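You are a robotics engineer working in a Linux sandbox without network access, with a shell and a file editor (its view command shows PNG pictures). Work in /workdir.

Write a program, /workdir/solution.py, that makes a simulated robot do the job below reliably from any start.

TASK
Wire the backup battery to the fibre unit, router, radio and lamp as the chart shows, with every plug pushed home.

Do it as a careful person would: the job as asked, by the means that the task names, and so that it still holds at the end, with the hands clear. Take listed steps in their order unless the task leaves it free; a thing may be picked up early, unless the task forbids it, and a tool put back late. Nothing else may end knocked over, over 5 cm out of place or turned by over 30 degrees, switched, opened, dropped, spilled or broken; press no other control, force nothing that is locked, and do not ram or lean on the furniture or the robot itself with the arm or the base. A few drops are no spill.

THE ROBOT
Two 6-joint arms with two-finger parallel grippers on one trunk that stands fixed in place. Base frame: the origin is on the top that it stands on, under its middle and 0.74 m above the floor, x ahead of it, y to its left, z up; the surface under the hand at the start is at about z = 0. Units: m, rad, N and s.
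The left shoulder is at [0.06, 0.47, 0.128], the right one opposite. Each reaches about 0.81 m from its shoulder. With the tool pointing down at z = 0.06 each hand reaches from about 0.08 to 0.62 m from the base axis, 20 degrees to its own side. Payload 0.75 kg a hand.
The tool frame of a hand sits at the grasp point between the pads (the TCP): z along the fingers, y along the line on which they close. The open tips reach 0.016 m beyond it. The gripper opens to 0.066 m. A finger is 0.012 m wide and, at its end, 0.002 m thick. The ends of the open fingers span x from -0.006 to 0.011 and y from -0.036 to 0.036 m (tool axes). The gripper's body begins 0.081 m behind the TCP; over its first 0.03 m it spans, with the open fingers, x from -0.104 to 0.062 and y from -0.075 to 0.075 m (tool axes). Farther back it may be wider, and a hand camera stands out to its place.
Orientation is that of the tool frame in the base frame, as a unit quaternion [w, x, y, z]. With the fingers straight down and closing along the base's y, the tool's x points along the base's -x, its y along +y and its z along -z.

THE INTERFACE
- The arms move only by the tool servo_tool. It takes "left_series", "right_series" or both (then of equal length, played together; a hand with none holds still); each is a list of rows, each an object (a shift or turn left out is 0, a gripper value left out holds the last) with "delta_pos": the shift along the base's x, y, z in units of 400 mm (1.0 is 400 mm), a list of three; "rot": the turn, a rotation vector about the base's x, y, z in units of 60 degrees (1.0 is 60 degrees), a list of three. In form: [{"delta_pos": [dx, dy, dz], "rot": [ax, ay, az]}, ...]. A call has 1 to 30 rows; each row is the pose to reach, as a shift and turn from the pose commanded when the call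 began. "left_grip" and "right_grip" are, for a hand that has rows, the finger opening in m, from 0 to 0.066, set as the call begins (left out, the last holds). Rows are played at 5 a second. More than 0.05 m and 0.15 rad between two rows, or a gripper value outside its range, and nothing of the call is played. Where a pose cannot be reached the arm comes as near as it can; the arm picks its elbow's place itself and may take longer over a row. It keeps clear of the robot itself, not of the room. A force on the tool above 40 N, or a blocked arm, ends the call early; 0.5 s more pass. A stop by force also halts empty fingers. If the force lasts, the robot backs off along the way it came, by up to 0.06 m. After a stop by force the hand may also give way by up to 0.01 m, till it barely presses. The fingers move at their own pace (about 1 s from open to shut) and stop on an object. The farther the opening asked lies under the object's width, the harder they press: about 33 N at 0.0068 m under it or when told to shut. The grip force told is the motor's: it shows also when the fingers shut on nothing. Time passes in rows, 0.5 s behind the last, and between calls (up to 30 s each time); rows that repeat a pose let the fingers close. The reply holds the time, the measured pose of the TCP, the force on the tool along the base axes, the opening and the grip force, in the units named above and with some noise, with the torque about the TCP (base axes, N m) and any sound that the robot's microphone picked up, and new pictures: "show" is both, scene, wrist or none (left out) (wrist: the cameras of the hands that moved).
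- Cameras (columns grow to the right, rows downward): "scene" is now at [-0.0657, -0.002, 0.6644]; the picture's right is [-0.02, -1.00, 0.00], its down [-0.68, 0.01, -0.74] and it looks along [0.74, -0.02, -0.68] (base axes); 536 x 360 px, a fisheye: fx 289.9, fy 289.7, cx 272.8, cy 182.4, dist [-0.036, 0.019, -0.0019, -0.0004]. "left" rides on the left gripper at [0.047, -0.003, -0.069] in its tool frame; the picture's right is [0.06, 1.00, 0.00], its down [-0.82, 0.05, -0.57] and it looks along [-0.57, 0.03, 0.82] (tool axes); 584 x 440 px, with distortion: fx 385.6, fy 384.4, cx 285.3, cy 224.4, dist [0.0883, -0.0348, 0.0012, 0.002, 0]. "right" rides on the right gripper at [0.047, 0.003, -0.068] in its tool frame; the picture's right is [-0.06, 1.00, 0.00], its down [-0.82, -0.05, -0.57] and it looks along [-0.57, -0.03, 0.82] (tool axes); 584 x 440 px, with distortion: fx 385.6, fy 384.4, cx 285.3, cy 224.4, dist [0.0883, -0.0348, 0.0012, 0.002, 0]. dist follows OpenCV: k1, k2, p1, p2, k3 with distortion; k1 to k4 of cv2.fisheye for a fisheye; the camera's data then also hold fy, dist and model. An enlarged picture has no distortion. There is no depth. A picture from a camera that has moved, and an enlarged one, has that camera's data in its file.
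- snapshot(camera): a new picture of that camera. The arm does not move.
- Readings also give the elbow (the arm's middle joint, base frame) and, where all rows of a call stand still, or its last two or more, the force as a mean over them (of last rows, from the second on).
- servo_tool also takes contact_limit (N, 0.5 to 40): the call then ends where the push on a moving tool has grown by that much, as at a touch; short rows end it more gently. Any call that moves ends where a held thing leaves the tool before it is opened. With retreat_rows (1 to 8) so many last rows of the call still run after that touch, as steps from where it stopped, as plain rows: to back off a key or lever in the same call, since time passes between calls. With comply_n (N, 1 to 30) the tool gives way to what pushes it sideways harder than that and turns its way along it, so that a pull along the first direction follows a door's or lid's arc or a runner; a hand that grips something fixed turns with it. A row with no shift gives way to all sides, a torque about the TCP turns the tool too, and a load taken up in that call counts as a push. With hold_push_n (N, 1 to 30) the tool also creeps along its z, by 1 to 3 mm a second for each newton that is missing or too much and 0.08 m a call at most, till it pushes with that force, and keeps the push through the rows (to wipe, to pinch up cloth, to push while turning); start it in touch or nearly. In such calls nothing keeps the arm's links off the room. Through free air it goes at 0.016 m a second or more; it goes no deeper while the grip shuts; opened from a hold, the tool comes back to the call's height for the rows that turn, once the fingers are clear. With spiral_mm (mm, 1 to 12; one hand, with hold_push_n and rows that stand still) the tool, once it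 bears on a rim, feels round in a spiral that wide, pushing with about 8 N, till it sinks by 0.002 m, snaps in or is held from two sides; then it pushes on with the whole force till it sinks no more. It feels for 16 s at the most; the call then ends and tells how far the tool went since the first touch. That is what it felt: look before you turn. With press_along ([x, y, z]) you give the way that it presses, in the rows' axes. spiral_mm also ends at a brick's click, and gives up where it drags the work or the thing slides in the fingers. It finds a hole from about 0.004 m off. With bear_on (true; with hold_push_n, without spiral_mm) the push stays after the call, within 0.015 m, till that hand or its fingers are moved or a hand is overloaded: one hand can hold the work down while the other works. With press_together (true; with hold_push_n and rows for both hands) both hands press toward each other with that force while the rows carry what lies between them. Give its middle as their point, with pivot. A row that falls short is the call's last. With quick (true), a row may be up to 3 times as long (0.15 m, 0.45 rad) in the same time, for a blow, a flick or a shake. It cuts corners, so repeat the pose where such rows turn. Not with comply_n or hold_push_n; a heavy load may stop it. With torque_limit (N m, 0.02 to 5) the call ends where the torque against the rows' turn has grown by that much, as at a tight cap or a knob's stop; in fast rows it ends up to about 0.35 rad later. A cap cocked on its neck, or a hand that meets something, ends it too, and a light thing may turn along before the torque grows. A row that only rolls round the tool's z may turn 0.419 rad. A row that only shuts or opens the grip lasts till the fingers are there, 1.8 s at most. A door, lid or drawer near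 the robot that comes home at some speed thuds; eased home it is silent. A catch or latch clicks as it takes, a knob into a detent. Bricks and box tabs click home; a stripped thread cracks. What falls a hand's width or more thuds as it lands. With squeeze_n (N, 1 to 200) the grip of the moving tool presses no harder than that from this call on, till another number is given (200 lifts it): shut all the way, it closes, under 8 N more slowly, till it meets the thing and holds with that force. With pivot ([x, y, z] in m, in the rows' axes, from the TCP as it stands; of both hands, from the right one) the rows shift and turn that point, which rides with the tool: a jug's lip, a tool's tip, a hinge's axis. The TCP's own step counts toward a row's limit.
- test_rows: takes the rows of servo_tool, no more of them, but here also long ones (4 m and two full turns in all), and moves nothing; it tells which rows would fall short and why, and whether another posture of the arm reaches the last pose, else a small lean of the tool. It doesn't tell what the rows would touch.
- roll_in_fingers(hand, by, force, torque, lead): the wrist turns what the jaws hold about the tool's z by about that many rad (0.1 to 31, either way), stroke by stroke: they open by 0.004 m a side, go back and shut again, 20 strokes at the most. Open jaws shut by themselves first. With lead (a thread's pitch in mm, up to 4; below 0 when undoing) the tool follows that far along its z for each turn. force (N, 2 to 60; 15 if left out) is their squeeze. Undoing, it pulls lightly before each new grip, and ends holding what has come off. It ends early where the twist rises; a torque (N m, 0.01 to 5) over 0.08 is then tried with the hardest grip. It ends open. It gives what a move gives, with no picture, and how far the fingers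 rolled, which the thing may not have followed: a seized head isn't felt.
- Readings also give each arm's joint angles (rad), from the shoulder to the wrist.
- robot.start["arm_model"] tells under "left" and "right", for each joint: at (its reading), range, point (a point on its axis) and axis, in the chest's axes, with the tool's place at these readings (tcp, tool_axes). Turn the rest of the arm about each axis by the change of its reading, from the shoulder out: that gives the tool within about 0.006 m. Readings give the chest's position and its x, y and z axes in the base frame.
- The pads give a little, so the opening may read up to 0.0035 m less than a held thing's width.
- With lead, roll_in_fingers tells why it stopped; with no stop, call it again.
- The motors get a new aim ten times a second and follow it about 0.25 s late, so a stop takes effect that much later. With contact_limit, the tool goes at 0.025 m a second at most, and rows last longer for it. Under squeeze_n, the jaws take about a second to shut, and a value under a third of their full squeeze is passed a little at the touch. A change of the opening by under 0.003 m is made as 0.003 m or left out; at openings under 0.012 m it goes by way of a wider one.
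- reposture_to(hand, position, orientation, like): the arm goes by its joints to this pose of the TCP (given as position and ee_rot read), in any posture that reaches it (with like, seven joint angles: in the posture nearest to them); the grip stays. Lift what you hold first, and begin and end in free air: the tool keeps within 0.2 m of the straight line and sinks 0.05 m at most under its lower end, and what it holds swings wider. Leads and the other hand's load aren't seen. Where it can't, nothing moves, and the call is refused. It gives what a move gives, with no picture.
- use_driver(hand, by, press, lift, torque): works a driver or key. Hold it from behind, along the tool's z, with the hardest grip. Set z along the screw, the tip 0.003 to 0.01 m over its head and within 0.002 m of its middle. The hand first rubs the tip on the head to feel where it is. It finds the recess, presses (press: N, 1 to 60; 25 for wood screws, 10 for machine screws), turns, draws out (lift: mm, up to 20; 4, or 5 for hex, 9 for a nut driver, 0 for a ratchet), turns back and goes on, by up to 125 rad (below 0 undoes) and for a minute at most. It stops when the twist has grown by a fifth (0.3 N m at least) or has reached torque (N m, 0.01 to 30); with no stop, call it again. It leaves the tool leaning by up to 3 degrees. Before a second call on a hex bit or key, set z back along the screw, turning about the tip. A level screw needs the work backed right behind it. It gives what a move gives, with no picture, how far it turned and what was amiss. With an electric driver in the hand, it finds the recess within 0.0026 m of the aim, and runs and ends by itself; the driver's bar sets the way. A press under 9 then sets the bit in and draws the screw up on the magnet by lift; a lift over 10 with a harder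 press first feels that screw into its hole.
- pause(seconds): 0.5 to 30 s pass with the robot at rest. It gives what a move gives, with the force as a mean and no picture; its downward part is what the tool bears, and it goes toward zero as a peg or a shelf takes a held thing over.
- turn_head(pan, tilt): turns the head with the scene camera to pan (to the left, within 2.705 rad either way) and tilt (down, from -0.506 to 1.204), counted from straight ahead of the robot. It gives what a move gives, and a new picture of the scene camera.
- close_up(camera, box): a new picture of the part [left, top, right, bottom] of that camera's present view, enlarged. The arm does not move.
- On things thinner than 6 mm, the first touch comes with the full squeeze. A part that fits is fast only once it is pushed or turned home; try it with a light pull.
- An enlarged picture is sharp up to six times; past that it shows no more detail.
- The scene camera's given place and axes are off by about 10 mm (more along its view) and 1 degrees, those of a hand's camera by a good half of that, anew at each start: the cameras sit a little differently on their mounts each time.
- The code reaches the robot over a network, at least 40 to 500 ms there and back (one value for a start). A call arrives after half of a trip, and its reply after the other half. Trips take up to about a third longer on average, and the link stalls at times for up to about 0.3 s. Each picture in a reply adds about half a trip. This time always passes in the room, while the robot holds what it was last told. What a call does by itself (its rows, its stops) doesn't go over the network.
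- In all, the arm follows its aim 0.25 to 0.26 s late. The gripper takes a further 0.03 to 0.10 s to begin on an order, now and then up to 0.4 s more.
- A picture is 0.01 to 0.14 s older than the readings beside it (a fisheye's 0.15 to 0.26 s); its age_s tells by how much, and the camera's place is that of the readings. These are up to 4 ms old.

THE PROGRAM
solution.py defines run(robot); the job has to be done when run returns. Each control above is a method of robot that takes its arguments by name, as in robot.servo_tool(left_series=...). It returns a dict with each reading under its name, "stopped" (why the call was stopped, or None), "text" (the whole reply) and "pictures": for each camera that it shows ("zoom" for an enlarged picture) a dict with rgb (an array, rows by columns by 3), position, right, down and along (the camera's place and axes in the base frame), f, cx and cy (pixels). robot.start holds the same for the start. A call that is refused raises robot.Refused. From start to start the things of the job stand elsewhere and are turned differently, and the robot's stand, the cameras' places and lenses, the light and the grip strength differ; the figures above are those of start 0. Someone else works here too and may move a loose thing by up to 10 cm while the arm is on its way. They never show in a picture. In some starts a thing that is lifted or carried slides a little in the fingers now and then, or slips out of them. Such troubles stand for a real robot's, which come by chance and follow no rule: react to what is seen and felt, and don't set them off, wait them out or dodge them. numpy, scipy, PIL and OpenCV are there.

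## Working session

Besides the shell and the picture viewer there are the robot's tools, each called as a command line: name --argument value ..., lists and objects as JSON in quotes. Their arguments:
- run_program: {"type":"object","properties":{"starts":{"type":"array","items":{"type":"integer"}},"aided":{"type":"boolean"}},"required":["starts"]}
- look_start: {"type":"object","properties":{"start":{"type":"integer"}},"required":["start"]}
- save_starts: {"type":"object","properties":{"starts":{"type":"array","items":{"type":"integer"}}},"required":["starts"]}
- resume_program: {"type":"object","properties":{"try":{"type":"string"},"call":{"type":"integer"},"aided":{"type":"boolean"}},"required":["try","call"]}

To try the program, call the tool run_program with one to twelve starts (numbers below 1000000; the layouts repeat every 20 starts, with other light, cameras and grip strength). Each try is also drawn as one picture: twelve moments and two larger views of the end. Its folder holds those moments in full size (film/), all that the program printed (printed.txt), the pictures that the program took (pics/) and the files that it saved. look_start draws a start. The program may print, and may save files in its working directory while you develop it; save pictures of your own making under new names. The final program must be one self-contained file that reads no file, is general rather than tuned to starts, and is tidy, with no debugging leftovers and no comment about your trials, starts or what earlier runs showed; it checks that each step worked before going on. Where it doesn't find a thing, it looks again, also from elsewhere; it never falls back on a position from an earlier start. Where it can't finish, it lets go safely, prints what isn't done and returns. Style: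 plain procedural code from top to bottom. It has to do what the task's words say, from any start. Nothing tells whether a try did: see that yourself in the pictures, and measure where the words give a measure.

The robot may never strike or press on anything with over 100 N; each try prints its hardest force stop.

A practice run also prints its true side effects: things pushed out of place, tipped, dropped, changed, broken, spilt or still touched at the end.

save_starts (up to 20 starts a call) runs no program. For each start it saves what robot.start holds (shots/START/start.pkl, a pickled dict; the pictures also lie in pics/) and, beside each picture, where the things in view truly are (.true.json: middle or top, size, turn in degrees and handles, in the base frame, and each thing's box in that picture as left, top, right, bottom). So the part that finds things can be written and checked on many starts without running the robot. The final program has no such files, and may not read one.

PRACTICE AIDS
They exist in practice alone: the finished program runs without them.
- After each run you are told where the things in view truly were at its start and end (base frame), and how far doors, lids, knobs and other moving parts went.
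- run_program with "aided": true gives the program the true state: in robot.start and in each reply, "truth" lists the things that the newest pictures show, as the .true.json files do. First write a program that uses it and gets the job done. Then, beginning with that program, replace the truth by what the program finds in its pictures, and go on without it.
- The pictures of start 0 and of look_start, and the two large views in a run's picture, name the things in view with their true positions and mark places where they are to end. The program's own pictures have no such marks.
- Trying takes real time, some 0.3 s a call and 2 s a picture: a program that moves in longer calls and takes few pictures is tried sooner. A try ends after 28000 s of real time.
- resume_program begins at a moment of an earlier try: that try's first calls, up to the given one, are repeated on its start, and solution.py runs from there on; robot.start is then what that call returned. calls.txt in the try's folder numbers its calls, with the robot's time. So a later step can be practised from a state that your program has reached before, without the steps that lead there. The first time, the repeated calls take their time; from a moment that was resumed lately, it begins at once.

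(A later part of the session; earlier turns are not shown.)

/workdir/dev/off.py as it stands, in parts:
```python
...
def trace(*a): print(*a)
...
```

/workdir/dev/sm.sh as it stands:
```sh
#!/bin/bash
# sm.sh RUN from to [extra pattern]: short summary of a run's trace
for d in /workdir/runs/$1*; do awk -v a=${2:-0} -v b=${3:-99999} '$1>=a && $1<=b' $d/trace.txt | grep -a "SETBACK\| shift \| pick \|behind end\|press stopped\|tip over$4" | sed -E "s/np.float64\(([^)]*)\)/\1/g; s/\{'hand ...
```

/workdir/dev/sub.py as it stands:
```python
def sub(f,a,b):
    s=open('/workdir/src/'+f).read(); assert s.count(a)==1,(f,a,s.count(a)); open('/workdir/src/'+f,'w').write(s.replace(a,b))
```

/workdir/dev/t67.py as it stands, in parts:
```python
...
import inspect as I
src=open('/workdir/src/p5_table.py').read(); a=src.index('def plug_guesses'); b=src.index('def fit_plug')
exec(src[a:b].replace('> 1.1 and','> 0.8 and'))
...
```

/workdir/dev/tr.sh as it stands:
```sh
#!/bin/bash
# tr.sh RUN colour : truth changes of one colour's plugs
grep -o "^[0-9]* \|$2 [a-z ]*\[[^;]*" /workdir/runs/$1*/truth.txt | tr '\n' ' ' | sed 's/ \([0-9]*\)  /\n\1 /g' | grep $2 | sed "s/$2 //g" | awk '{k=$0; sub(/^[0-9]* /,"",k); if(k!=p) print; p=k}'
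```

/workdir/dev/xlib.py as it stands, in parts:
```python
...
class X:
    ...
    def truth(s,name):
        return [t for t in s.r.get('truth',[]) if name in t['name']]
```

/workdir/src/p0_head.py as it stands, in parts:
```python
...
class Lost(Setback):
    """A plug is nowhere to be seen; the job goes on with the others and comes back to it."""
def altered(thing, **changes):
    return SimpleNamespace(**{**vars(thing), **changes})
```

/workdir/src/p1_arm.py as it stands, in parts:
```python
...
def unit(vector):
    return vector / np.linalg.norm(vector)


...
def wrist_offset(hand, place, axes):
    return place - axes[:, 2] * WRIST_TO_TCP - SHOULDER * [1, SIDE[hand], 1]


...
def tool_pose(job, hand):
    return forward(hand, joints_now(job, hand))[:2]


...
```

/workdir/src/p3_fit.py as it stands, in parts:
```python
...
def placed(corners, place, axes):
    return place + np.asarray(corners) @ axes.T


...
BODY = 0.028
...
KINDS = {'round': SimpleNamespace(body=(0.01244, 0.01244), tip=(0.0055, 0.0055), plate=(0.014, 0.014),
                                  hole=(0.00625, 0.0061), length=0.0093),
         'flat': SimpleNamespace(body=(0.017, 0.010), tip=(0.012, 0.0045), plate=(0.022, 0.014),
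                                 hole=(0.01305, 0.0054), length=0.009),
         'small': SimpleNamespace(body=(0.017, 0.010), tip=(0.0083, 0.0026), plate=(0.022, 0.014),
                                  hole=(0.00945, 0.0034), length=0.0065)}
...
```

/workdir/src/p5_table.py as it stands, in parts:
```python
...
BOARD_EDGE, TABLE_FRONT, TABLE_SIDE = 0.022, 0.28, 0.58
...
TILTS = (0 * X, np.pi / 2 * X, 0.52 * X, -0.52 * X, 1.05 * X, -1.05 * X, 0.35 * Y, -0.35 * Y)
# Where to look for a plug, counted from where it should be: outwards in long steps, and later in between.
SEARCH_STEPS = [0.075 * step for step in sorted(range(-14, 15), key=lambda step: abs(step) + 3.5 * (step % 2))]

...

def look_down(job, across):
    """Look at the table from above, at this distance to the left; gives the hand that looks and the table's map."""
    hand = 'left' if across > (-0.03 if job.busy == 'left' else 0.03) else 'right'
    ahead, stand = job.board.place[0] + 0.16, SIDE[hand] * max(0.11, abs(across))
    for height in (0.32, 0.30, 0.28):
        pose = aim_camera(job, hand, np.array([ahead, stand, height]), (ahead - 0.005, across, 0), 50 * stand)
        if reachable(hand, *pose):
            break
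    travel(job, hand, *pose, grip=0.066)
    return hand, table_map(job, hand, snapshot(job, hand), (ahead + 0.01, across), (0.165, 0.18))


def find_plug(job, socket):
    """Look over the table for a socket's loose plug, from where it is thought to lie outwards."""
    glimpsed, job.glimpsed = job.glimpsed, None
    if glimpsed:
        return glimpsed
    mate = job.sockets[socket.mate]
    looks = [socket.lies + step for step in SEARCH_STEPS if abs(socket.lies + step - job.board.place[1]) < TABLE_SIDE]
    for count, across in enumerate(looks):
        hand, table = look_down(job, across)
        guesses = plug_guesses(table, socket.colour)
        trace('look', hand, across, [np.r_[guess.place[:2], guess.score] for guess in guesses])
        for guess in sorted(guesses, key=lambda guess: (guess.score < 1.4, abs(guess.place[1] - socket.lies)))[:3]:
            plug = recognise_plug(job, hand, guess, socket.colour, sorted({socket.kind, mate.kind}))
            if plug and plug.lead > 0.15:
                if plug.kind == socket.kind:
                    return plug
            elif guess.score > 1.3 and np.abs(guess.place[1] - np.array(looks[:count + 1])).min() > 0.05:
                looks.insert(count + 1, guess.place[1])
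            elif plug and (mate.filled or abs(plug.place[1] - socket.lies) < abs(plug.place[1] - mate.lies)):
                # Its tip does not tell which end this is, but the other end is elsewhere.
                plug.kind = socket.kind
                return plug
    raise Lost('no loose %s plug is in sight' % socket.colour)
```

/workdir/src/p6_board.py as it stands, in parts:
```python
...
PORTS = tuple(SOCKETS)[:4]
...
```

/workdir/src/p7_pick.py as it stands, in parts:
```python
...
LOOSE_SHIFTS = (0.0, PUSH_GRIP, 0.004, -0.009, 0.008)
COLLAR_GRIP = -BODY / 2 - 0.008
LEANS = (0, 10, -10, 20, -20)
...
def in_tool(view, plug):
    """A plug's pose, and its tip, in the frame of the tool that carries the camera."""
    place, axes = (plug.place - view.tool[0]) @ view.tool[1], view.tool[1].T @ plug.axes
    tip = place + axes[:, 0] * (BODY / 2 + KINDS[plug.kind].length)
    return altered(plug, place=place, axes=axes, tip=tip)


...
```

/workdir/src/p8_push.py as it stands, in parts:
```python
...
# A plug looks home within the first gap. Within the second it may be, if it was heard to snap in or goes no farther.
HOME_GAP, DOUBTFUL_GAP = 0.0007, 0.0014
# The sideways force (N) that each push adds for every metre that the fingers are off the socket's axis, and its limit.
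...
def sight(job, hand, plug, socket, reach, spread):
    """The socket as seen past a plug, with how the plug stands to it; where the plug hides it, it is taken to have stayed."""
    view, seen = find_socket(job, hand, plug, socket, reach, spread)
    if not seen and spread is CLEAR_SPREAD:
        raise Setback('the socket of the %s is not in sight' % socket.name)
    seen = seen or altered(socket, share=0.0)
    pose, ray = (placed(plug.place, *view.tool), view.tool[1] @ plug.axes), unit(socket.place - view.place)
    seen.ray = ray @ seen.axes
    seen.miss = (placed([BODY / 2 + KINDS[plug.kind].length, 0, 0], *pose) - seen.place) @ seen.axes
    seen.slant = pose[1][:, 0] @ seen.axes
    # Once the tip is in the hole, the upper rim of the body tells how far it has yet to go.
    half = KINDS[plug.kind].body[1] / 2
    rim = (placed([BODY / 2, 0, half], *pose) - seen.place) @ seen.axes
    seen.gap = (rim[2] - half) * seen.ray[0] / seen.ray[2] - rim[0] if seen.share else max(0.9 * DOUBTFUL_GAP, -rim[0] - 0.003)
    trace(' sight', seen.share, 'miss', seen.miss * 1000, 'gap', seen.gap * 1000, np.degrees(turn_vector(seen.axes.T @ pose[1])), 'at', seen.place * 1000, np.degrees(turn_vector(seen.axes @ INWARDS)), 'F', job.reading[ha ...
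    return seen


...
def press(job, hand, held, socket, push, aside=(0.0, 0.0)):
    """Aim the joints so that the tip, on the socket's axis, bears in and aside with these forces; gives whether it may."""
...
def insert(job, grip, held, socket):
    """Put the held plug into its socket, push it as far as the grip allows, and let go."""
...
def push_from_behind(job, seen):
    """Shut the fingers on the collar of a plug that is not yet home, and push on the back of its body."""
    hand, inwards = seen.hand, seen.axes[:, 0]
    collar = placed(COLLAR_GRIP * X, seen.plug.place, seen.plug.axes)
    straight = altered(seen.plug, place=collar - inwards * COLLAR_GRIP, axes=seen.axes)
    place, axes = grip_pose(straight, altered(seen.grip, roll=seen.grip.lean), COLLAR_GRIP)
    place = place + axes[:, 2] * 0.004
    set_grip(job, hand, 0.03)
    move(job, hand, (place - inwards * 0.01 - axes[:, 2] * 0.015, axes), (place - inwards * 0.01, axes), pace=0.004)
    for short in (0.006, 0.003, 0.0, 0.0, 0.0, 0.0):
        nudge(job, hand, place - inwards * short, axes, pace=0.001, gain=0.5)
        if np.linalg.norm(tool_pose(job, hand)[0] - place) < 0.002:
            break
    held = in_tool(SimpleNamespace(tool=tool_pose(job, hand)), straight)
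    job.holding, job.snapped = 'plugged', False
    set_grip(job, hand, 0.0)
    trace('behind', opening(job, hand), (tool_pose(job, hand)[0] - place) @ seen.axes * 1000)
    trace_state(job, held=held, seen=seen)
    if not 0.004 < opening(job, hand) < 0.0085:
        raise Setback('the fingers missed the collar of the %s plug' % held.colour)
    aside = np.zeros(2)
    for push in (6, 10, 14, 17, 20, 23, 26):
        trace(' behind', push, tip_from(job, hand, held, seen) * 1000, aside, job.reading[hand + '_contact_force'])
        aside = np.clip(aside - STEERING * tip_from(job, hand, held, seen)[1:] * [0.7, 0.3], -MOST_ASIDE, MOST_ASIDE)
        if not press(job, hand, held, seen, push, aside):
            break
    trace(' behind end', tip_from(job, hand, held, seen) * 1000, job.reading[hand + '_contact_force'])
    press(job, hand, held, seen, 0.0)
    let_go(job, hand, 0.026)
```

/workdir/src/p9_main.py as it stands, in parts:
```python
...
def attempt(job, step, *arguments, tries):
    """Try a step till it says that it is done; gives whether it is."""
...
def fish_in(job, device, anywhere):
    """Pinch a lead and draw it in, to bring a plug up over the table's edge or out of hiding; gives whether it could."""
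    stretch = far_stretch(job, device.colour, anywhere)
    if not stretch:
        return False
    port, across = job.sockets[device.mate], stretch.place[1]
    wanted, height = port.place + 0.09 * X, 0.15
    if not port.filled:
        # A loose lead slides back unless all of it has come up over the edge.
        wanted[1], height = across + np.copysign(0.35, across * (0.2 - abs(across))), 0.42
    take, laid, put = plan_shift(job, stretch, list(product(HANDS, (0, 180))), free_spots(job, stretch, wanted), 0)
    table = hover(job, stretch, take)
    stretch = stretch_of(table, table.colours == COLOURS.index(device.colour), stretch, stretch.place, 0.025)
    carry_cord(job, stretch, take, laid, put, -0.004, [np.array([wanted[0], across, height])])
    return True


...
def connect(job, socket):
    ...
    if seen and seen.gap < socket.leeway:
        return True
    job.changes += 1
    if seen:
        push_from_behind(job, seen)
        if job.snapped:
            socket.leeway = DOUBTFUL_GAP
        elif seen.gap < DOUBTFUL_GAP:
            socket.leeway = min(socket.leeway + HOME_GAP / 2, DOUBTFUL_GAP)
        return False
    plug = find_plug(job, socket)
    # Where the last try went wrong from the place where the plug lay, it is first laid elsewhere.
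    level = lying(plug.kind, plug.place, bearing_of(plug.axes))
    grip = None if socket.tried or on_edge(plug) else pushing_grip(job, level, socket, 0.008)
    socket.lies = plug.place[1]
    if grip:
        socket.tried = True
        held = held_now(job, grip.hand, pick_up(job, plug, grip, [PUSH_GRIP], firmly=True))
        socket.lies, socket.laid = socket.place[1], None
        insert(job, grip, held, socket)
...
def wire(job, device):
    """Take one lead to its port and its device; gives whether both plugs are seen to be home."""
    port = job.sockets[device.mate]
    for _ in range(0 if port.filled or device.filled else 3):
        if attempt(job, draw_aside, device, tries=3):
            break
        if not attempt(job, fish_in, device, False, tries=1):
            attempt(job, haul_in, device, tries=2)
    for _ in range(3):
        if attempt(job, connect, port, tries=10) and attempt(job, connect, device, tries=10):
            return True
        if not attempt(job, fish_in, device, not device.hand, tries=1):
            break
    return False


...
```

```bash
cd /workdir; cat > dev/t72.py <<'E'
import sys,glob,re
for pat in sys.argv[1:]:
  for d in sorted(glob.glob('/workdir/runs/%s*'%pat)):
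    ys=[]; pend=None; insp=False
    for l in open(d+'/trace.txt',errors='ignore'):
        m=re.search(r" inspect (.*) \{'hand': '(.).*'lean': (-?\d+)",l)
        if m: name,hand,lean=m[1],m[2],m[3]
        m=re.search(r' sight .* gap (\S+) \[(\S+) (\S+) (\S+)\] at \[.*?\] \[(\S+) (\S+)',l)
        if m and insp:
            gap,pit,yaw,tx=float(m[1]),float(m[3]),float(m[4]),float(m[5])
            if pend: print(pend,'-> gap %.1f pit %.0f yaw %.1f'%(gap,pit,yaw*(1 if hand=='l' else -1))); pend=None
        insp=' inspect ' in l
        m=re.search(r'  behind (\d+|end) \[(\S+) (\S+) (\S+)\]',l)
        if m:
            s=1 if hand=='l' else -1
            ys.append('%.1f'%(float(m[3])*s))
            if m[1]=='end': pend='%s %s %s %s l%s tx%.1f gap %.1f yaw %.1f out: %s'%(d[-12:-9],d[-3:],name,hand,lean,tx*s,gap,yaw*s,' '.join(ys)); ys=[]
E
python3 dev/t72.py 053 058 064 067
```

```text
053 102 USB A r l20 tx3.9 gap 2.0 yaw -1.0 out: 0.7 -0.8 -1.7 -2.3 -2.0 -> gap 0.6 pit -6 yaw -3.1
053 102 USB B l l-20 tx-2.0 gap 5.3 yaw -1.7 out: 0.6 -1.3 -2.3 -2.1 -1.3 -> gap -0.0 pit 2 yaw 1.8
053 103 USB A l l-20 tx-1.2 gap 2.2 yaw -3.3 out: 1.1 -1.0 -1.7 -2.2 -1.7 -> gap 0.2 pit 0 yaw 1.4
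053 103 USB A l l-20 tx-1.2 gap 1.1 yaw -2.5 out: 2.0 -1.3 -1.9 -2.0 -0.6 -> gap -0.1 pit 1 yaw 1.7
053 104 lamp l l0 tx4.5 gap 4.1 yaw 2.0 out: -2.3 -2.6 -1.4 -0.1 -0.1 -> gap 0.4 pit 1 yaw 3.9
053 105 USB B l l-20 tx0.1 gap 1.2 yaw 0.4 out: -0.5 -0.4 -1.8 -1.6 -1.8 -> gap -0.2 pit 1 yaw 1.0
053 105 router r l0 tx-0.1 gap 1.9 yaw -1.2 out: 0.8 -1.0 -1.3 -0.8 -0.5 -> gap 0.1 pit 0 yaw 0.9
058 122 USB B l l-20 tx-2.1 gap 3.9 yaw 1.3 out: -3.6 -0.9 -1.5 -1.7 -1.6 -> gap 3.3 pit 2 yaw 1.4
058 122 USB B l l-20 tx-2.1 gap 4.3 yaw -2.5 out: 1.6 -1.4 -1.8 -2.8 -1.8 -> gap 0.7 pit -1 yaw 0.5
058 125 USB B l l-20 tx-0.0 gap 2.8 yaw 0.2 out: -0.1 -0.1 -1.0 -2.0 -2.0 -> gap 0.9 pit -0 yaw 2.7
058 125 USB B l l-20 tx-0.0 gap 1.3 yaw 2.1 out: -1.0 -1.2 -1.4 -1.2 -1.1 -> gap 0.4 pit 1 yaw 3.5
058 126 USB A l l-20 tx-0.4 gap 3.8 yaw 2.6 out: -1.0 -0.8 -0.9 -1.4 -1.8 -> gap 0.3 pit -1 yaw 2.1
058 127 radio l l0 tx-0.6 gap 1.8 yaw 0.0 out: 1.0 -0.3 -0.5 0.1 -> gap -0.3 pit -0 yaw -0.3
064 140 USB A l l-20 tx-0.3 gap 1.0 yaw 0.7 out: -0.4 -0.7 -1.0 -0.6 -1.4 -> gap 0.1 pit 1 yaw 2.8
064 140 lamp l l0 tx1.0 gap 0.9 yaw 0.5 out: 0.5 -0.4 -0.2 0.6 0.0 -> gap 0.2 pit 1 yaw 0.6
064 140 12 V r l20 tx3.5 gap 1.5 yaw 0.0 out: 0.4 -0.5 -1.3 -1.3 -1.1 -> gap 0.6 pit 0 yaw 4.0
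064 140 USB A l l-20 tx-0.3 gap 1.1 yaw -2.6 out: 2.3 -1.1 -0.8 -0.5 -1.3 -> gap 0.1 pit 1 yaw 2.4
064 142 USB A r l20 tx4.0 gap 2.3 yaw -0.2 out: 1.0 -0.6 -1.0 -1.7 0.1 -> gap 0.0 pit 1 yaw 3.2
064 142 USB B l l-20 tx-2.1 gap 6.3 yaw 0.9 out: -0.2 -1.4 -2.0 -0.5 -0.2 -> gap 0.3 pit -1 yaw 0.1
064 142 USB A r l20 tx4.0 gap 1.6 yaw 1.2 out: -0.1 -0.8 -1.0 -1.0 0.2 -> gap -0.2 pit 0 yaw 3.1
064 143 USB A l l-20 tx-0.6 gap 3.5 yaw 5.4 out: -3.0 -3.3 1.4 0.0 -0.5 -> gap 0.9 pit -4 yaw -1.7
064 144 USB A l l-20 tx3.9 gap 1.4 yaw -5.5 out: 4.1 -1.5 -1.4 -1.1 -0.9 -> gap 0.1 pit 0 yaw 2.9
064 145 USB B l l-20 tx0.1 gap 1.5 yaw 0.8 out: 0.1 -1.0 -1.9 -1.6 -1.8 -> gap 0.1 pit 1 yaw 3.0
064 146 12 V r l20 tx3.1 gap 3.3 yaw 0.7 out: -1.3 -1.1 -0.8 -1.8 -2.3 -> gap 3.6 pit -0 yaw 3.8
064 146 12 V r l20 tx3.1 gap 3.6 yaw 3.8 out: -2.2 -1.7 -1.2 -1.4 -> gap 2.4 pit 1 yaw 4.3
064 146 12 V r l20 tx3.1 gap 2.4 yaw 4.3 out: -2.3 -1.7 -1.5 -1.1 -> gap 2.2 pit 2 yaw 4.2
064 146 12 V r l20 tx3.1 gap 2.2 yaw 4.2 out: -2.6 -2.1 -1.8 -1.8 -> gap 1.7 pit 1 yaw 4.4
064 146 12 V r l20 tx3.1 gap 1.7 yaw 4.4 out: -2.6 -2.0 -1.9 -2.0 -> gap 1.6 pit 2 yaw 4.1
064 146 12 V r l20 tx3.1 gap 1.6 yaw 4.1 out: -3.3 -2.7 -1.9 -2.4 -> gap 0.8 pit 1 yaw 4.1
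064 146 USB A l l-20 tx0.0 gap 1.8 yaw 2.1 out: -1.5 -1.3 -0.7 -0.7 -0.8 -> gap 0.1 pit 1 yaw 3.1
067 160 USB A l l-20 tx-0.7 gap 3.5 yaw 1.7 out: -0.6 -0.1 -0.9 -1.7 -2.1 -> gap 1.8 pit 1 yaw 3.0
067 160 USB A l l-20 tx-0.7 gap 1.8 yaw 3.0 out: -2.1 -1.4 -1.8 -2.0 -> gap -0.1 pit 0 yaw 1.6
067 161 USB A l l-10 tx-1.0 gap 3.1 yaw 1.5 out: -0.5 -0.6 -1.4 -2.0 -1.9 -> gap 0.4 pit -1 yaw 1.4
067 162 USB A r l20 tx4.4 gap 1.3 yaw -1.2 out: 0.4 -0.8 -1.7 -1.9 -0.7 -> gap 0.9 pit 0 yaw 3.7
067 162 USB B l l-20 tx-1.7 gap 5.7 yaw 1.3 out: -1.2 -1.7 -1.9 -1.0 -0.7 -> gap 0.2 pit 0 yaw 0.9
067 162 USB A r l20 tx4.4 gap 1.8 yaw 4.3 out: -1.3 -1.4 -1.6 -2.0 -0.6 -> gap 0.7 pit 0 yaw 3.6
067 164 USB A l l-20 tx4.4 gap 2.1 yaw -0.0 out: -0.2 -0.4 -1.7 -1.5 -1.4 -> gap 1.2 pit -1 yaw 3.6
067 164 USB A l l-20 tx4.4 gap 1.2 yaw 3.6 out: -1.8 -1.6 -1.4 -1.0 -0.9 -> gap 1.2 pit -0 yaw 4.0
067 164 USB A l l-20 tx4.4 gap 1.2 yaw 4.0 out: -1.0 -1.0 -0.8 -0.6 -0.4 -> gap 1.2 pit -1 yaw 4.0
067 164 USB A l l-20 tx4.4 gap 2.5 yaw -1.7 out: 2.1 -0.2 -0.1 0.2 0.1 -> gap 1.1 pit -1 yaw 3.4
067 165 USB B l l-20 tx0.2 gap 6.3 yaw -3.5 out: 2.8 -2.5 -2.7 -2.0 -1.5 -> gap 0.2 pit 0 yaw 1.5
067 166 USB A l l-20 tx-0.5 gap 1.8 yaw 2.7 out: -1.6 -1.6 -1.6 -1.4 -1.3 -> gap -0.0 pit -0 yaw 1.1
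067 166 USB B l l0 tx-0.0 gap 2.5 yaw -1.5 out: 1.2 -1.6 -1.7 -1.4 -1.1 -1.4 -> gap 0.2 pit 1 yaw 1.2
```

```bash
cd /workdir; cat > dev/t73.py <<'E'
import sys,glob,re,ast,numpy as np
np.set_printoptions(precision=2,suppress=True,linewidth=200)
COL={'9 V':'yellow round','fibre unit':'yellow round','12 V':'blue round','router':'blue round','USB A':'white flat','radio':'white small flat','USB B':'orange flat','lamp':'orange round'}
R=[]
for pat in sys.argv[1:]:
  for d in sorted(glob.glob('/workdir/runs/%s*'%pat)):
    T={}
    for l in open(d+'/truth.txt'):
        T[int(l.split()[0])]=[(m[1].strip(),ast.literal_eval(m[2]),int(m[3]),int(m[4])) for m in re.finditer(r'([a-z][a-z ]+) (\[[^\]]*\]) y(-?\d+) t(\d+)',l)]
    insp=False
    for l in open(d+'/trace.txt',errors='ignore'):
        m=re.search(r" inspect (.*) \{'hand': '(.).*'lean': (-?\d+)",l)
        if m: name=m[1]
        m=re.search(r'^(\d+) .* sight (\S+) .* gap (\S+) \[(\S+) (\S+) (\S+)\] at \[(\S+) (\S+)',l)
        if m and insp and float(m[2])>0:
            c=[t for t in T.get(int(m[1]),[]) if t[0]==COL[name] and abs(t[1][1]-float(m[8])/1000)<0.03]
            if c:
                home=(0.266 if d[-1]=='4' else 0.316)+(0.015 if name=='radio' else 0.014 if 'USB' in name else 0.0133)
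                tilt=c[0][3] if c[0][2]>0 else c[0][3]
                R.append((d[-3:],name,1000*(c[0][1][0]-home),float(m[3]),float(m[5]),float(m[6]),tilt))
        insp=' inspect ' in l
for name in COL:
    A=np.array([r[2:] for r in R if r[1]==name]); H=A[A[:,0]<0.8]
    k=np.polyfit(H[:,2],H[:,1],1); c=H[:,1]+0.2*H[:,2]
    print('%-10s n%d raw'%(name,len(H)),np.percentile(H[:,1],[0,10,50,90,100]),'fit',k,'comp',np.percentile(c,[0,10,50,90,100]),'pitch+tilt sd %.1f'%np.std(H[:,2]+H[:,4]))
    for e in (1,2): print('     +%d'%e,[('%s %.1f/%.1f'%(r[0],r[3],r[3]+0.2*r[4])) for r in R if r[1]==name and e-0.2<r[2]<e+0.8])
E
python3 dev/t73.py 053 058 064 067
```

```text
9 V        n96 raw [-0.18 -0.04  0.22  0.58  0.68] fit [-0.22  0.22] comp [-0.16 -0.01  0.23  0.44  0.67] pitch+tilt sd 0.5
     +1 []
     +2 []
fibre unit n94 raw [-0.04  0.02  0.15  0.28  0.93] fit [-0.11  0.12] comp [-0.18 -0.11  0.08  0.2   0.39] pitch+tilt sd 0.8
     +1 []
     +2 []
12 V       n98 raw [-0.45  0.02  0.25  0.56  1.52] fit [-0.11  0.19] comp [-0.31 -0.16  0.07  0.38  1.2 ] pitch+tilt sd 0.5
     +1 ['146 1.7/2.0', '146 1.6/1.9']
     +2 ['146 2.4/2.5', '146 2.2/2.5']
router     n92 raw [-1.28  0.07  0.24  0.47  1.16] fit [0.13 0.23] comp [-1.93  0.07  0.26  0.47  0.85] pitch+tilt sd 0.9
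     +1 ['105 1.9/1.9']
     +2 []
USB A      n92 raw [-0.89 -0.37  0.31  0.73  1.14] fit [-0.17  0.02] comp [-0.94 -0.46  0.04  0.32  0.54] pitch+tilt sd 1.0
     +1 ['103 1.2/1.2', '103 2.2/1.3', '140 1.0/1.1', '142 1.1/0.9', '142 2.3/1.1', '142 0.0/0.2', '142 1.2/0.3', '142 1.6/0.3', '144 0.5/0.5', '144 1.4/0.6', '144 0.1/0.1', '144 0.1/0.1', '162 0.9/0.9', '162 0.7/0.7', '162 0.8/0.8']
     +2 ['102 2.0/1.9', '146 1.8/2.0', '160 1.8/2.1', '162 1.3/1.2', '162 1.8/1.1', '164 1.2/1.1', '164 1.2/1.2', '164 1.2/1.1', '164 2.5/1.6', '164 1.1/0.9', '166 1.8/1.9']
radio      n99 raw [-4.45 -0.63 -0.2   0.39  0.68] fit [ 0.   -0.21] comp [-6.57 -0.53 -0.24 -0.    0.35] pitch+tilt sd 1.5
     +1 ['127 1.8/1.0']
     +2 []
USB B      n97 raw [-0.57 -0.4   0.11  0.92  1.07] fit [-0.21 -0.07] comp [-0.63 -0.36 -0.16  0.38  0.63] pitch+tilt sd 0.7
     +1 ['105 1.2/1.2', '125 0.9/0.8', '125 1.3/0.8', '166 2.5/1.5']
     +2 ['145 1.5/1.6']
lamp       n99 raw [-0.26 -0.16  0.1   0.25  0.89] fit [0.08 0.07] comp [-0.39 -0.22  0.15  0.4   0.66] pitch+tilt sd 0.5
     +1 []
     +2 []
```

```bash
cd /workdir; cat > dev/t74.py <<'E'
import sys,glob,re
for pat in sys.argv[1:]:
  for d in sorted(glob.glob('/workdir/runs/%s*'%pat)):
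    L=open(d+'/trace.txt',errors='ignore').read().splitlines()
    for i,l in enumerate(L):
        m=re.search(r'\d behind (\S+) (\[.*\])',l)
        if m:
            s=re.search(r' sight .* miss (\[.*?\]) gap (\S+) (\[.*?\]) at \[.*?\] (\[.*?\])',L[i-1]); n=re.search(r"inspect (.*) \{'hand': '(.).*\} \S+ (\[.*?\])",L[i-2]+L[i-3])
            xs=[re.search(r'behind \S+ \[(\S+)',k)[1][:4] for k in L[i+1:i+9] if '  behind' in k]
            r=lambda t: re.sub(r'(\.\d)\d+',r'\1',t)
            print(d[-3:],m[1],r(m[2]),n and n[1],'gap',r(s[2]),'tip',n and r(n[3]),'miss',r(s[1]),'tilt',r(s[4]),' '.join(xs))
E
python3 dev/t74.py 064 067
```

```text
140 0.006 [0.6 0.5 -0.2] USB A gap 1 tip [6.1 -1.3 -0.6] miss [6.1 -0.1 1.0] tilt [-0.3 -4.0 0.1] 8.09 8.33 9.07 9.04 9.13
140 0.006 [0.7 0.7 0.7] lamp gap 0.8 tip [8.7 0.3 1.4] miss [8.7 0.0 0.2] tilt [1.0 -3.1 -0.5] 9.61 9.35 9.40 11.4 11.6
140 0.006 [0.0 0.3 1.4] 12 V gap 1.5 tip [8.9 1.0 -1.0] miss [8.9 -0.2 -0.3] tilt [-3.4 -2.9 1.1] 8.57 8.74 8.78 8.87 9.26
140 0.006 [-0.0 -0.4 0.3] USB A gap 1.1 tip [6.8 -1.1 -0.0] miss [6.8 -0.2 1.3] tilt [-0.3 -4.0 0.1] 9.00 8.77 8.84 8.86 9.56
142 0.000 [-0.2 1.0 1.5] USB A gap 1.0 tip [11.0 2.7 -1.4] miss [11.0 -0.2 -1.8] tilt [-4.0 -1.5 -2.3] 9.55 9.66 9.52
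142 0.006 [0.0 -0.9 0.3] USB A gap 2.3 tip [11.0 2.5 -1.2] miss [11.0 -0.3 -1.6] tilt [-4.0 -1.5 -2.3] 9.55 9.66 9.52 9.97 10.4
142 0.003 [-0.7 0.6 1.0] USB B gap 4.0 tip [1.9 3.6 5.1] miss [1.9 -0.3 1.2] tilt [-2.0 3.1 0.2] 
142 0.003 [0.3 -0.0 1.6] USB B gap 5.3 tip [1.1 3.5 5.0] miss [1.1 -0.5 1.5] tilt [-2.0 3.1 0.2] 3.96 4.52 5.38
142 0.006 [-0.9 0.1 0.6] USB B gap 6.2 tip [1.3 3.1 4.8] miss [1.3 -0.4 1.2] tilt [-2.0 3.1 0.2] 3.96 4.52 5.38 10.4 10.0
142 0.000 [1.6 0.4 2.5] USB A gap 1.1 tip [11.6 2.2 -1.2] miss [11.6 -0.8 -1.5] tilt [-4.0 -1.5 -2.3] 10.1 10.2 10.2
142 0.006 [0.9 -0.4 1.2] USB A gap 1.6 tip [11.6 1.9 -1.1] miss [11.6 -0.7 -1.3] tilt [-4.0 -1.5 -2.3] 10.1 10.2 10.2 10.2 10.5
143 0.012 [-0.0 -0.8 0.3] USB A gap 2.9 tip [5.1 1.5 2.5] miss [5.1 -0.0 0.4] tilt [-0.6 2.8 4.2] 3.89 4.23 7.09
143 0.006 [-1.5 1.7 2.7] USB A gap 3.4 tip [5.0 1.8 2.4] miss [5.0 0.2 0.6] tilt [-0.6 2.8 4.2] 3.89 4.23 7.09 7.96 7.93
144 0.005 [0.7 0.7 -0.6] USB A gap 1.3 tip [10.1 -3.8 -0.0] miss [10.1 -0.0 -1.0] tilt [3.8 -6.2 -0.7] 9.08 8.85 8.75 8.61 9.54
145 0.006 [0.1 0.5 1.1] USB B gap 1.5 tip [6.5 -1.1 0.4] miss [6.5 -0.0 0.5] tilt [0.0 -2.2 1.5] 7.86 7.88 9.34 9.32 9.34
146 0.006 [-0.6 0.4 0.0] 12 V gap 3.3 tip [6.3 0.9 -0.4] miss [6.3 -0.3 -0.8] tilt [-3.0 -2.1 -1.7] 5.80 5.73 5.85 6.37 6.65
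146 0.006 [0.1 -0.2 1.1] 12 V gap 3.6 tip [6.6 1.0 -0.5] miss [6.6 -0.3 -0.7] tilt [-3.0 -2.1 -1.7] 6.51 6.48 6.38 7.60
146 0.006 [-0.7 -0.6 -0.3] 12 V gap 2.4 tip [7.8 1.0 -0.4] miss [7.8 -0.5 -0.9] tilt [-3.0 -2.1 -1.7] 6.41 6.40 6.40 6.7
146 0.006 [-0.1 -0.7 -0.0] 12 V gap 2.2 tip [7.9 0.6 -0.4] miss [7.9 -0.6 -1.0] tilt [-3.0 -2.1 -1.7] 7.51 7.30 7.31 8.12
146 0.006 [0.9 -0.7 0.5] 12 V gap 1.6 tip [8.1 0.9 -0.5] miss [8.1 -0.5 -0.8] tilt [-3.0 -2.1 -1.7] 7.39 7.25 7.25 7.55
146 0.006 [0.0 -0.1 1.1] 12 V gap 1.5 tip [8.4 1.0 -0.5] miss [8.4 -0.5 -0.9] tilt [-3.0 -2.1 -1.7] 7.51 7.41 7.22 8.44
146 0.006 [-0.0 -0.5 0.8] USB A gap 1.7 tip [6.6 -0.3 -0.1] miss [6.6 0.0 0.2] tilt [0.0 -2.3 -0.3] 7.26 7.27 9.14 9.18 9.18
160 0.006 [0.4 -0.0 0.3] USB A gap 3.5 tip [4.2 -1.3 -0.7] miss [4.2 -0.0 0.5] tilt [-0.7 -2.8 0.2] 5.20 5.12 5.57 7.47 7.34
160 0.006 [0.5 0.1 1.7] USB A gap 1.8 tip [5.9 -0.8 -0.5] miss [5.9 0.2 0.6] tilt [-0.7 -2.8 0.2] 7.01 6.96 8.43 9.16
161 0.006 [-0.1 0.5 0.0] USB A gap 3.1 tip [5.0 0.7 0.5] miss [5.0 -0.0 0.2] tilt [-1.0 -2.0 -1.3] 5.11 5.21 5.23 8.83 8.78
162 0.006 [0.3 0.2 0.4] USB A gap 1.3 tip [11.0 2.9 -1.3] miss [11.0 -0.3 -2.4] tilt [-4.3 -1.4 -2.6] 6.57 6.82 6.99 7.04 7.38
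162 0.006 [-0.5 0.0 0.3] USB B gap 5.6 tip [0.3 3.2 4.9] miss [0.3 -0.5 1.7] tilt [-1.7 3.0 1.1] 2.34 2.94 4.03 8.43 8.37
162 0.006 [0.5 -1.8 2.0] USB A gap 1.8 tip [11.0 2.3 -1.1] miss [11.0 -0.9 -2.1] tilt [-4.3 -1.4 -2.6] 9.40 9.66 9.41 9.49 9.52
164 0.005 [-0.9 0.6 1.2] USB A gap 2.0 tip [8.7 -3.5 -0.9] miss [8.7 0.1 -0.9] tilt [4.3 -6.3 -0.8] 7.15 7.11 8.08 8.09 8.26
164 0.005 [0.0 1.0 1.3] USB A gap 1.1 tip [9.6 -3.3 -0.8] miss [9.6 0.6 -0.9] tilt [4.3 -6.3 -0.8] 8.79 8.60 8.5 8.38 8.81
164 0.005 [-0.0 1.6 0.8] USB A gap 1.2 tip [9.5 -3.1 -1.0] miss [9.5 0.5 -0.9] tilt [4.3 -6.3 -0.8] 8.93 8.74 8.64 8.54 8.98
164 0.005 [0.1 -0.1 0.3] USB A gap 2.5 tip [9.6 -3.0 -0.4] miss [9.6 0.3 -0.7] tilt [4.3 -6.3 -0.8] 8.27 8.34 8.25 7.96 8.43
165 0.000 [-0.2 -0.1 2.2] USB B gap 3.4 tip [4.9 -1.4 0.2] miss [4.9 -0.0 0.3] tilt [0.2 -1.8 1.7] 4.90 4.83 4.91
165 0.008 [1.1 -0.0 0.2] USB B gap 6.3 tip [3.9 -1.3 0.5] miss [3.9 -0.2 0.4] tilt [0.2 -1.8 1.7] 4.90 4.83 4.91 8.2 8.74
166 0.006 [0.0 1.0 1.1] USB A gap 1.8 tip [7.0 -0.1 0.1] miss [7.0 0.2 0.0] tilt [-0.4 -2.4 -0.0] 7.50 7.60 9.23 9.48 9.70
166 0.006 [0.5 -0.0 1.4] USB B gap 2.4 tip [7.6 0.9 0.6] miss [7.6 0.1 0.2] tilt [-0.0 -2.6 -0.3] 8.41 8.51 8.7 9.08 9.17 9.40
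```

```bash
cd /workdir; cp -r src src_067; cat > /tmp/ed.py <<'E'
exec(open('/workdir/dev/sub.py').read())
sub('p8_push.py','''HOME_GAP, DOUBTFUL_GAP = 0.0007, 0.0014''','''HOME_GAP, DOUBTFUL_GAP = 0.0006, 0.0014''')
sub('p8_push.py','''    half = KINDS[plug.kind].body[1] / 2
    rim = (placed([BODY / 2, 0, half], *pose) - seen.place) @ seen.axes
''','''    half = KINDS[plug.kind].body[1] / 2
    droop = seen.slant[2] * np.array([half, 0, 0.4 * KINDS[plug.kind].length])
    rim = (placed([BODY / 2, 0, half], *pose) - seen.place) @ seen.axes + droop
''')
sub('p8_push.py','''    hand, inwards = seen.hand, seen.axes[:, 0]
    collar = placed(COLLAR_GRIP * X, seen.plug.place, seen.plug.axes)
    straight = altered(seen.plug, place=collar - inwards * COLLAR_GRIP, axes=seen.axes)
''','''    hand, inwards = seen.hand, seen.axes[:, 0]
    collar = placed(COLLAR_GRIP * X, seen.plug.place, seen.plug.axes)
    on_axis, way = (collar - seen.place) @ seen.axes * [1, 0, 1], collar - tool_pose(job, hand)[0]
    # The hand is tilted against its readings, so the way down to the collar is not quite the one that they give.
    seen.place = seen.place + job.tilt[hand].T @ way - way
    straight = altered(seen.plug, place=placed(on_axis - COLLAR_GRIP * X, seen.place, seen.axes), axes=seen.axes)
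''')
sub('p8_push.py','''    held = in_tool(SimpleNamespace(tool=tool_pose(job, hand)), straight)
''','''    straight.place = straight.place + axes[:, 1] * ((tool_pose(job, hand)[0] - place) @ axes[:, 1])
    held = in_tool(SimpleNamespace(tool=tool_pose(job, hand)), straight)
''')
sub('p8_push.py','''    aside = np.zeros(2)
    for push in (6, 10, 14, 17, 20, 23, 26):''','''    # Under load the hand drifts towards its shoulder, which would wedge the plug askew.
    outwards, aside = 2.5 * unit(wrist_offset(hand, place, axes)) @ seen.axes[:, 1:] * [1, 0], np.zeros(2)
    for push in (6, 9, 12, 14, 17, 20, 23, 26):''')
sub('p8_push.py','''        if not press(job, hand, held, seen, push, aside):
            break
    trace(' behind end\'''','''        if not press(job, hand, held, seen, push, outwards + aside):
            break
    trace(' behind end\'''')
sub('p7_pick.py','COLLAR_GRIP = -BODY / 2 - 0.008','COLLAR_GRIP = -BODY / 2 - 0.009')
sub('p9_main.py','socket.leeway + HOME_GAP / 2','socket.leeway + HOME_GAP / 3')
E
python3 /tmp/ed.py; bash dev/res.sh 067_start164 458 'attempt(job, connect, S["USB A"], tries=4)'; grep -a "== connect USB A\|== connect 12" runs/067_start162/trace.txt runs/064_start146/trace.txt | head -14
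```

```text
runs/067_start162/trace.txt:65 143 == connect 12 V 142.6
runs/067_start162/trace.txt:119 220 == connect 12 V 219.9
runs/067_start162/trace.txt:376 651 == connect USB A 651
runs/067_start162/trace.txt:404 721 == connect USB A 721.4
runs/067_start162/trace.txt:457 793 == connect USB A 793.1
runs/067_start162/trace.txt:474 824 == connect USB A 823.8
runs/067_start162/trace.txt:774 1312 == connect 12 V 1312
runs/067_start162/trace.txt:790 1339 == connect USB A 1339
runs/067_start162/trace.txt:807 1372 == connect USB A 1372
runs/067_start162/trace.txt:823 1399 == connect 12 V 1399
runs/067_start162/trace.txt:839 1426 == connect USB A 1426
runs/064_start146/trace.txt:68 128 == connect 12 V 128.5
runs/064_start146/trace.txt:122 189 == connect 12 V 188.8
runs/064_start146/trace.txt:139 214 == connect 12 V 213.9
```

resume_program --try "067_start164" --call 458 --aided true

```text
start 164: the program ran to its end; ended at 923 s after 26 calls; force stops 0; side effects: bk blue lead a on the floor; bk blue lead b on the floor; picture: runs/071_start164/film.png
truly, at the start (base frame, m): yellow lead middle [0.344, 0.04, 0.004]; yellow round plug middle [0.351, 0.283, 0.006], turned -8.0 degrees; yellow round plug middle [0.315, -0.199, 0.006], turned 165.0 degrees; blue lead middle [0.494, 0.003, 0.003]; blue round plug middle [0.578, 0.229, 0.006], turned -31.0 degrees; blue round plug middle [0.458, -0.24, 0.006], turned 174.0 degrees; white lead middle [0.538, 0.033, 0.003]; white flat plug middle [0.523, -0.201, 0.005], turned 165.0 degrees; white small flat plug middle [0.531, 0.268, 0.005], turned -13.0 degrees; orange lead middle [0.336, 0.113, 0.003]; orange flat plug middle [0.378, -0.128, 0.006], turned -160.0 degrees; orange round plug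 middle [0.324, 0.356, 0.006], turned -4.0 degrees
truly, at the end (base frame, m): yellow lead middle [0.387, -0.218, 0.019]; yellow round plug middle [0.279, -0.095, 0.042], turned 89.0 degrees; yellow round plug middle [0.279, -0.37, 0.042], turned 90.0 degrees; white lead middle [0.393, 0.169, 0.012]; white flat plug middle [0.28, 0.006, 0.043], turned 92.0 degrees; white small flat plug middle [0.372, 0.4, 0.005], turned 25.0 degrees; orange lead middle [0.333, 0.012, 0.003]; orange flat plug middle [0.396, -0.219, 0.005], turned -142.0 degrees
```

```bash
cd /workdir; cut -c1-170 runs/071*/trace.txt; bash dev/tr.sh 071 white | cut -c1-60
```

```text
458 878 == connect USB A 878.1
460 881 inspect USB A {'hand': 'left', 'facing': 180, 'pitch': 18, 'roll': 0, 'lean': -20, 'cost': np.float64(35.39282053176092)} 0.9633 [8.958 -3.689 -0.8838] [0.000 -0.
461 881  sight 0.6875 miss [8.958 0.1461 -1.073] gap 2.017 [-0.001 -0.4897 -0.064] at [269.6 10.69 30.65] [4.374 -6.34 -0.8113] F [1.1 -2.4 2.9]
467 894 behind 0.006 [-0.093 0.8114 0.435]
467 894  behind 6 [7.238 1.181 -0.2525] [0.000 0.000] [8.8 -10.7 -0.6]
468 896  behind 9 [6.995 -0.4856 -0.4627] [-0.9922 0.091] [17.4 -12.4 0.000]
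469 897  behind 12 [7.327 -1.121 -0.4606] [-0.5843 0.2575] [21.6 -11.6 0.000]
470 899 HEARD servo_tool snap
470 899  behind 14 [9.573 -1.751 -0.5722] [0.3577 0.4233] [16.9 -2.7 -1.2]
471 901  behind 17 [9.567 -1.516 -0.6204] [1.829 0.6293] [27.3 -10.2 -0.2]
472 902 press stopped 17 stopped in row 3 (left hand): the arm was blocked; the commanded pose 
472 902  behind end [9.979 -1.217 0.049] [-4.1 4.1 0.4]
476 908 == connect USB A 908.5
478 910 inspect USB A {'hand': 'left', 'facing': 180, 'pitch': 18, 'roll': 0, 'lean': -20, 'cost': np.float64(35.39282053176092)} 0.9632 [11.14 -3.398 -0.8408] [-0.001 -0
479 910  sight 0.6853 miss [11.14 0.3009 -0.9711] gap -0.4132 [-0.002 -0.1632 0.6226] at [269.6 10.55 30.58] [4.374 -6.34 -0.8112] F [0.5 0.9 3.3]
459  flat [0.283, 0.006, 0.043] y91 t87 h13
460 flat [0.283, 0.006, 0.043] y91 t87 h13
467 flat [0.283, 0.004, 0.043] y88 t86 h13
468 flat [0.283, 0.005, 0.043] y90 t86 h13
469 flat [0.283, 0.006, 0.043] y91 t86 h13
470 flat [0.28, 0.006, 0.043] y93 t87 h13
473 flat [0.28, 0.006, 0.043] y92 t86 h14
474 flat [0.28, 0.006, 0.043] y92 t86 h13
484 flat [0.28, 0.006, 0.043] y92 t86 h13 
```

```bash
cd /workdir; cat > /tmp/ed.py <<'E'
exec(open('/workdir/dev/sub.py').read())
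sub('p5_table.py','''# Where to look for a plug, counted from where it should be: outwards in long steps, and later in between.
SEARCH_STEPS = [0.075 * step for step in sorted(range(-14, 15), key=lambda step: abs(step) + 3.5 * (step % 2))]''',
'''# Where to look for a plug, counted from where it should be: outwards in long steps, later in between and farther ahead.
SEARCH_STEPS = [(0.075 * step, 0.05 * (step % 2)) for step in sorted(range(-14, 15), key=lambda n: abs(n) + 3.5 * (n % 2))]''')
sub('p5_table.py','def look_down(job, across):','def look_down(job, across, farther=0.0):')
sub('p5_table.py','(ahead - 0.005, across, 0), 50 * stand)','(ahead + farther - 0.005, across, 0), 50 * stand)')
sub('p5_table.py','(ahead + 0.01, across), (0.165, 0.18))','(ahead + farther + 0.01, across), (0.165, 0.18))')
sub('p5_table.py','''    looks = [socket.lies + step for step in SEARCH_STEPS if abs(socket.lies + step - job.board.place[1]) < TABLE_SIDE]
    for count, across in enumerate(looks):
        hand, table = look_down(job, across)
''','''    looks = [(socket.lies + step, farther) for step, farther in SEARCH_STEPS
             if abs(socket.lies + step - job.board.place[1]) < TABLE_SIDE]
    for count, (across, farther) in enumerate(looks):
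        hand, table = look_down(job, across, farther)
''')
sub('p5_table.py','''np.array(looks[:count + 1])).min() > 0.05:
                looks.insert(count + 1, guess.place[1])''','''np.array(looks)[:count + 1, 0]).min() > 0.05:
                looks.insert(count + 1, (guess.place[1], farther))''')
sub('p9_main.py','''    plug = find_plug(job, socket)
    # Where the last try''','''    plug, mate = find_plug(job, socket), job.sockets[socket.mate]
    if socket.name in PORTS and socket.kind == mate.kind and not mate.filled and abs(plug.place[1] - mate.lies) < 0.06:
        raise Lost('only one %s plug is in sight' % socket.colour)
    # Where the last try''')
sub('p9_main.py','''        if attempt(job, connect, port, tries=10) and attempt(job, connect, device, tries=10):
            return True
        if not attempt(job, fish_in, device, not device.hand, tries=1):
''','''        port_home = attempt(job, connect, port, tries=10)
        if attempt(job, connect, device, tries=10) and (port_home or attempt(job, connect, port, tries=10)):
            return True
        if not attempt(job, fish_in, device, not (port.hand and device.hand), tries=1):
''')
sub('p9_main.py','''    port, across = job.sockets[device.mate], stretch.place[1]
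    wanted, height = port.place + 0.09 * X, 0.15
    if not port.filled:
''','''    anchor, across = device if device.filled else job.sockets[device.mate], stretch.place[1]
    wanted, height = anchor.place + 0.09 * X, 0.15
    if not anchor.filled:
''')
E
python3 /tmp/ed.py; bash dev/res.sh 067_start164 65 'globals()["draw_aside"]=lambda *a: True; print(wire(job, S["router"]))'
```

```text
(no output)
```

resume_program --try "067_start164" --call 65 --aided true

```text
start 164: the program ran to its end; ended at 360 s after 145 calls; force stops 0; side effects: none; picture: runs/072_start164/film.png
truly, at the start (base frame, m): yellow lead middle [0.344, 0.04, 0.004]; yellow round plug middle [0.351, 0.283, 0.006], turned -8.0 degrees; yellow round plug middle [0.315, -0.199, 0.006], turned 165.0 degrees; blue lead middle [0.494, 0.003, 0.003]; blue round plug middle [0.578, 0.229, 0.006], turned -31.0 degrees; blue round plug middle [0.458, -0.24, 0.006], turned 174.0 degrees; white lead middle [0.538, 0.033, 0.003]; white flat plug middle [0.523, -0.201, 0.005], turned 165.0 degrees; white small flat plug middle [0.531, 0.268, 0.005], turned -13.0 degrees; orange lead middle [0.336, 0.113, 0.003]; orange flat plug middle [0.378, -0.128, 0.006], turned -160.0 degrees; orange round plug middle [0.324, 0.356, 0.006], turned -4.0 degrees
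truly, at the end (base frame, m): yellow lead middle [0.344, 0.04, 0.004]; yellow round plug middle [0.351, 0.283, 0.006], turned -8.0 degrees; yellow round plug middle [0.315, -0.199, 0.006], turned 165.0 degrees; blue lead middle [0.404, -0.13, 0.018]; blue round plug middle [0.28, -0.045, 0.041], turned 90.0 degrees; blue round plug middle [0.279, -0.225, 0.042], turned 90.0 degrees; white lead middle [0.51, 0.058, 0.003]; white flat plug middle [0.524, -0.186, 0.005], turned -170.0 degrees; white small flat plug middle [0.536, 0.297, 0.005], turned -14.0 degrees; orange lead middle [0.336, 0.113, 0.003]; orange flat plug middle [0.378, -0.128, 0.006], turned -160.0 degrees; orange round plug middle [0.324, 0.356, 0.006], turned -4.0 degrees
True
```

```bash
cd /workdir; bash dev/sm.sh 072 0 9999 "\|look\|recogn\|HEARD\|==\|move lead" | head -70; bash dev/tr.sh 072 blue | cut -c1-100 | head -20
```

```text
65 == connect 12 V 137.2
69 look right -0.114 [[0.568 -0.115 1.6]]
70 recognise blue round 1.622 0.978 lead 1.622 [0.564 -0.115 0.014] bearing 79.58 tilt [3.721 -0.933] 0.006 0
73 recognise blue round 1.276 0.989 lead 1.276 [0.565 -0.126 0.009] bearing 76.85 tilt [-0.817 1.694] 0.006 0
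73 move lead [0.569 -0.091 0.006] 84.95 [0.522 -0.063 0.006] r f180 p20 r0 {'hand': 'right', 'facing': 180, 'pitch': 10, 'rol
84 recognise blue round 1.242 0.992 lead 1.242 [0.577 -0.123 0.009] bearing 93.14 tilt [-0.715 0.948] 0.014 14
84 pick blue round r f180 p18 r0 [0.577 -0.123 0.009] 93.14 -0.005 [0 0] [0 0] 
86 recognise blue round 1.254 0.990 lead 1.254 [0.576 -0.122 0.008] bearing 93.41 tilt [-0.242 0.391] 0.006 0
121 HEARD servo_tool snap
124 press stopped 17 : the arm was blocked; the commanded pose
130 == connect 12 V 232.3
133 == connect router 234.3
135 look right -0.434 [[0.376 -0.432 1.6]]
136 recognise blue round 1.552 0.986 lead 1.552 [0.378 -0.431 0.012] bearing -121.4 tilt [1.266 -4.001] 0.006 0
138 shift [0.378 -0.431 0.012] -121.4 to [0.378 -0.220 0.006] 145 r f0 p0 r0
142 recognise blue round 1.602 0.937 lead 1.602 [0.374 -0.437 0.007] bearing -122.5 tilt [-1.028 0.161] 0.006 0
142 pick blue round r f0 p0 r0 [0.374 -0.437 0.007] -122.5 0.000 [0 0] [0 0] 
144 recognise blue round 1.584 0.935 lead 1.584 [0.373 -0.437 0.008] bearing -122.7 tilt [-0.303 -1.147] 0.006 0
155 == connect router 279.9
158 look right -0.220 [[0.380 -0.219 1.6]]
159 recognise blue round 1.496 0.995 lead 1.496 [0.381 -0.221 0.011] bearing 132 tilt [2.124 4.045] 0.006 0
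162 recognise blue round 1.281 0.990 lead 1.281 [0.381 -0.230 0.007] bearing 130.6 tilt [-1.885 0.369] 0.006 0
162 pick blue round r f180 p18 r0 [0.381 -0.230 0.007] 130.6 -0.005 [0 0] [0 0] 
164 recognise blue round 1.24 0.991 lead 1.24 [0.379 -0.230 0.006] bearing 130.7 tilt [-0.393 1.328] 0.006 0
193 HEARD servo_tool snap
202 == connect router 347
66  round [0.564, -0.127, 0.006] y-12 t90 h17 round [0.365, -0.434, 0.006] y82 t90 h15
67 round [0.564, -0.127, 0.006] y-12 t90 h17 round [0.365, -0.434, 0.006] y82 t90 h15
76 round [0.569, -0.124, 0.006] y8 t90 h13 round [0.365, -0.434, 0.006] y82 t90 h13
77 round [0.576, -0.124, 0.006] y5 t90 h13 round [0.365, -0.434, 0.006] y82 t90 h13
78 round [0.575, -0.124, 0.006] y5 t90 h13 round [0.365, -0.433, 0.006] y82 t90 h13
90 round [0.576, -0.124, 0.006] y5 t90 h13 round [0.365, -0.434, 0.006] y82 t90 h13
91 round [0.578, -0.124, 0.047] y5 t90 h13 round [0.365, -0.433, 0.006] y82 t90 h13
93 round [0.324, -0.044, 0.047] y90 t89 h13 round [0.372, -0.437, 0.006] y145 t90 h15
96 round [0.319, -0.047, 0.039] y90 t89 h13 round [0.371, -0.437, 0.006] y145 t90 h13
98 round [0.313, -0.044, 0.051] y90 t88 h16 round [0.371, -0.437, 0.006] y145 t90 h15
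101 round [0.304, -0.044, 0.044] y90 t89 h15 round [0.371, -0.437, 0.006] y145 t90 h13
103 round [0.3, -0.044, 0.043] y90 t89 h15 round [0.372, -0.437, 0.006] y146 t90 h13
105 round [0.295, -0.043, 0.044] y90 t89 h15 round [0.372, -0.437, 0.006] y147 t90 h13
107 round [0.292, -0.045, 0.043] y90 t89 h15 round [0.372, -0.437, 0.006] y147 t90 h13
109 round [0.289, -0.045, 0.044] y90 t87 h16 round [0.372, -0.437, 0.006] y148 t90 h13
112 round [0.286, -0.045, 0.043] y90 t87 h16 round [0.372, -0.437, 0.006] y148 t90 h13
115 round [0.284, -0.045, 0.043] y89 t87 h15 round [0.372, -0.437, 0.006] y148 t90 h13
118 round [0.283, -0.046, 0.041] y88 t91 h15 round [0.372, -0.437, 0.006] y148 t90 h13
121 round [0.28, -0.045, 0.041] y89 t93 h17 round [0.372, -0.437, 0.006] y148 t90 h13
124 round [0.28, -0.045, 0.041] y89 t93 h16 round [0.372, -0.437, 0.006] y148 t90 h13
```

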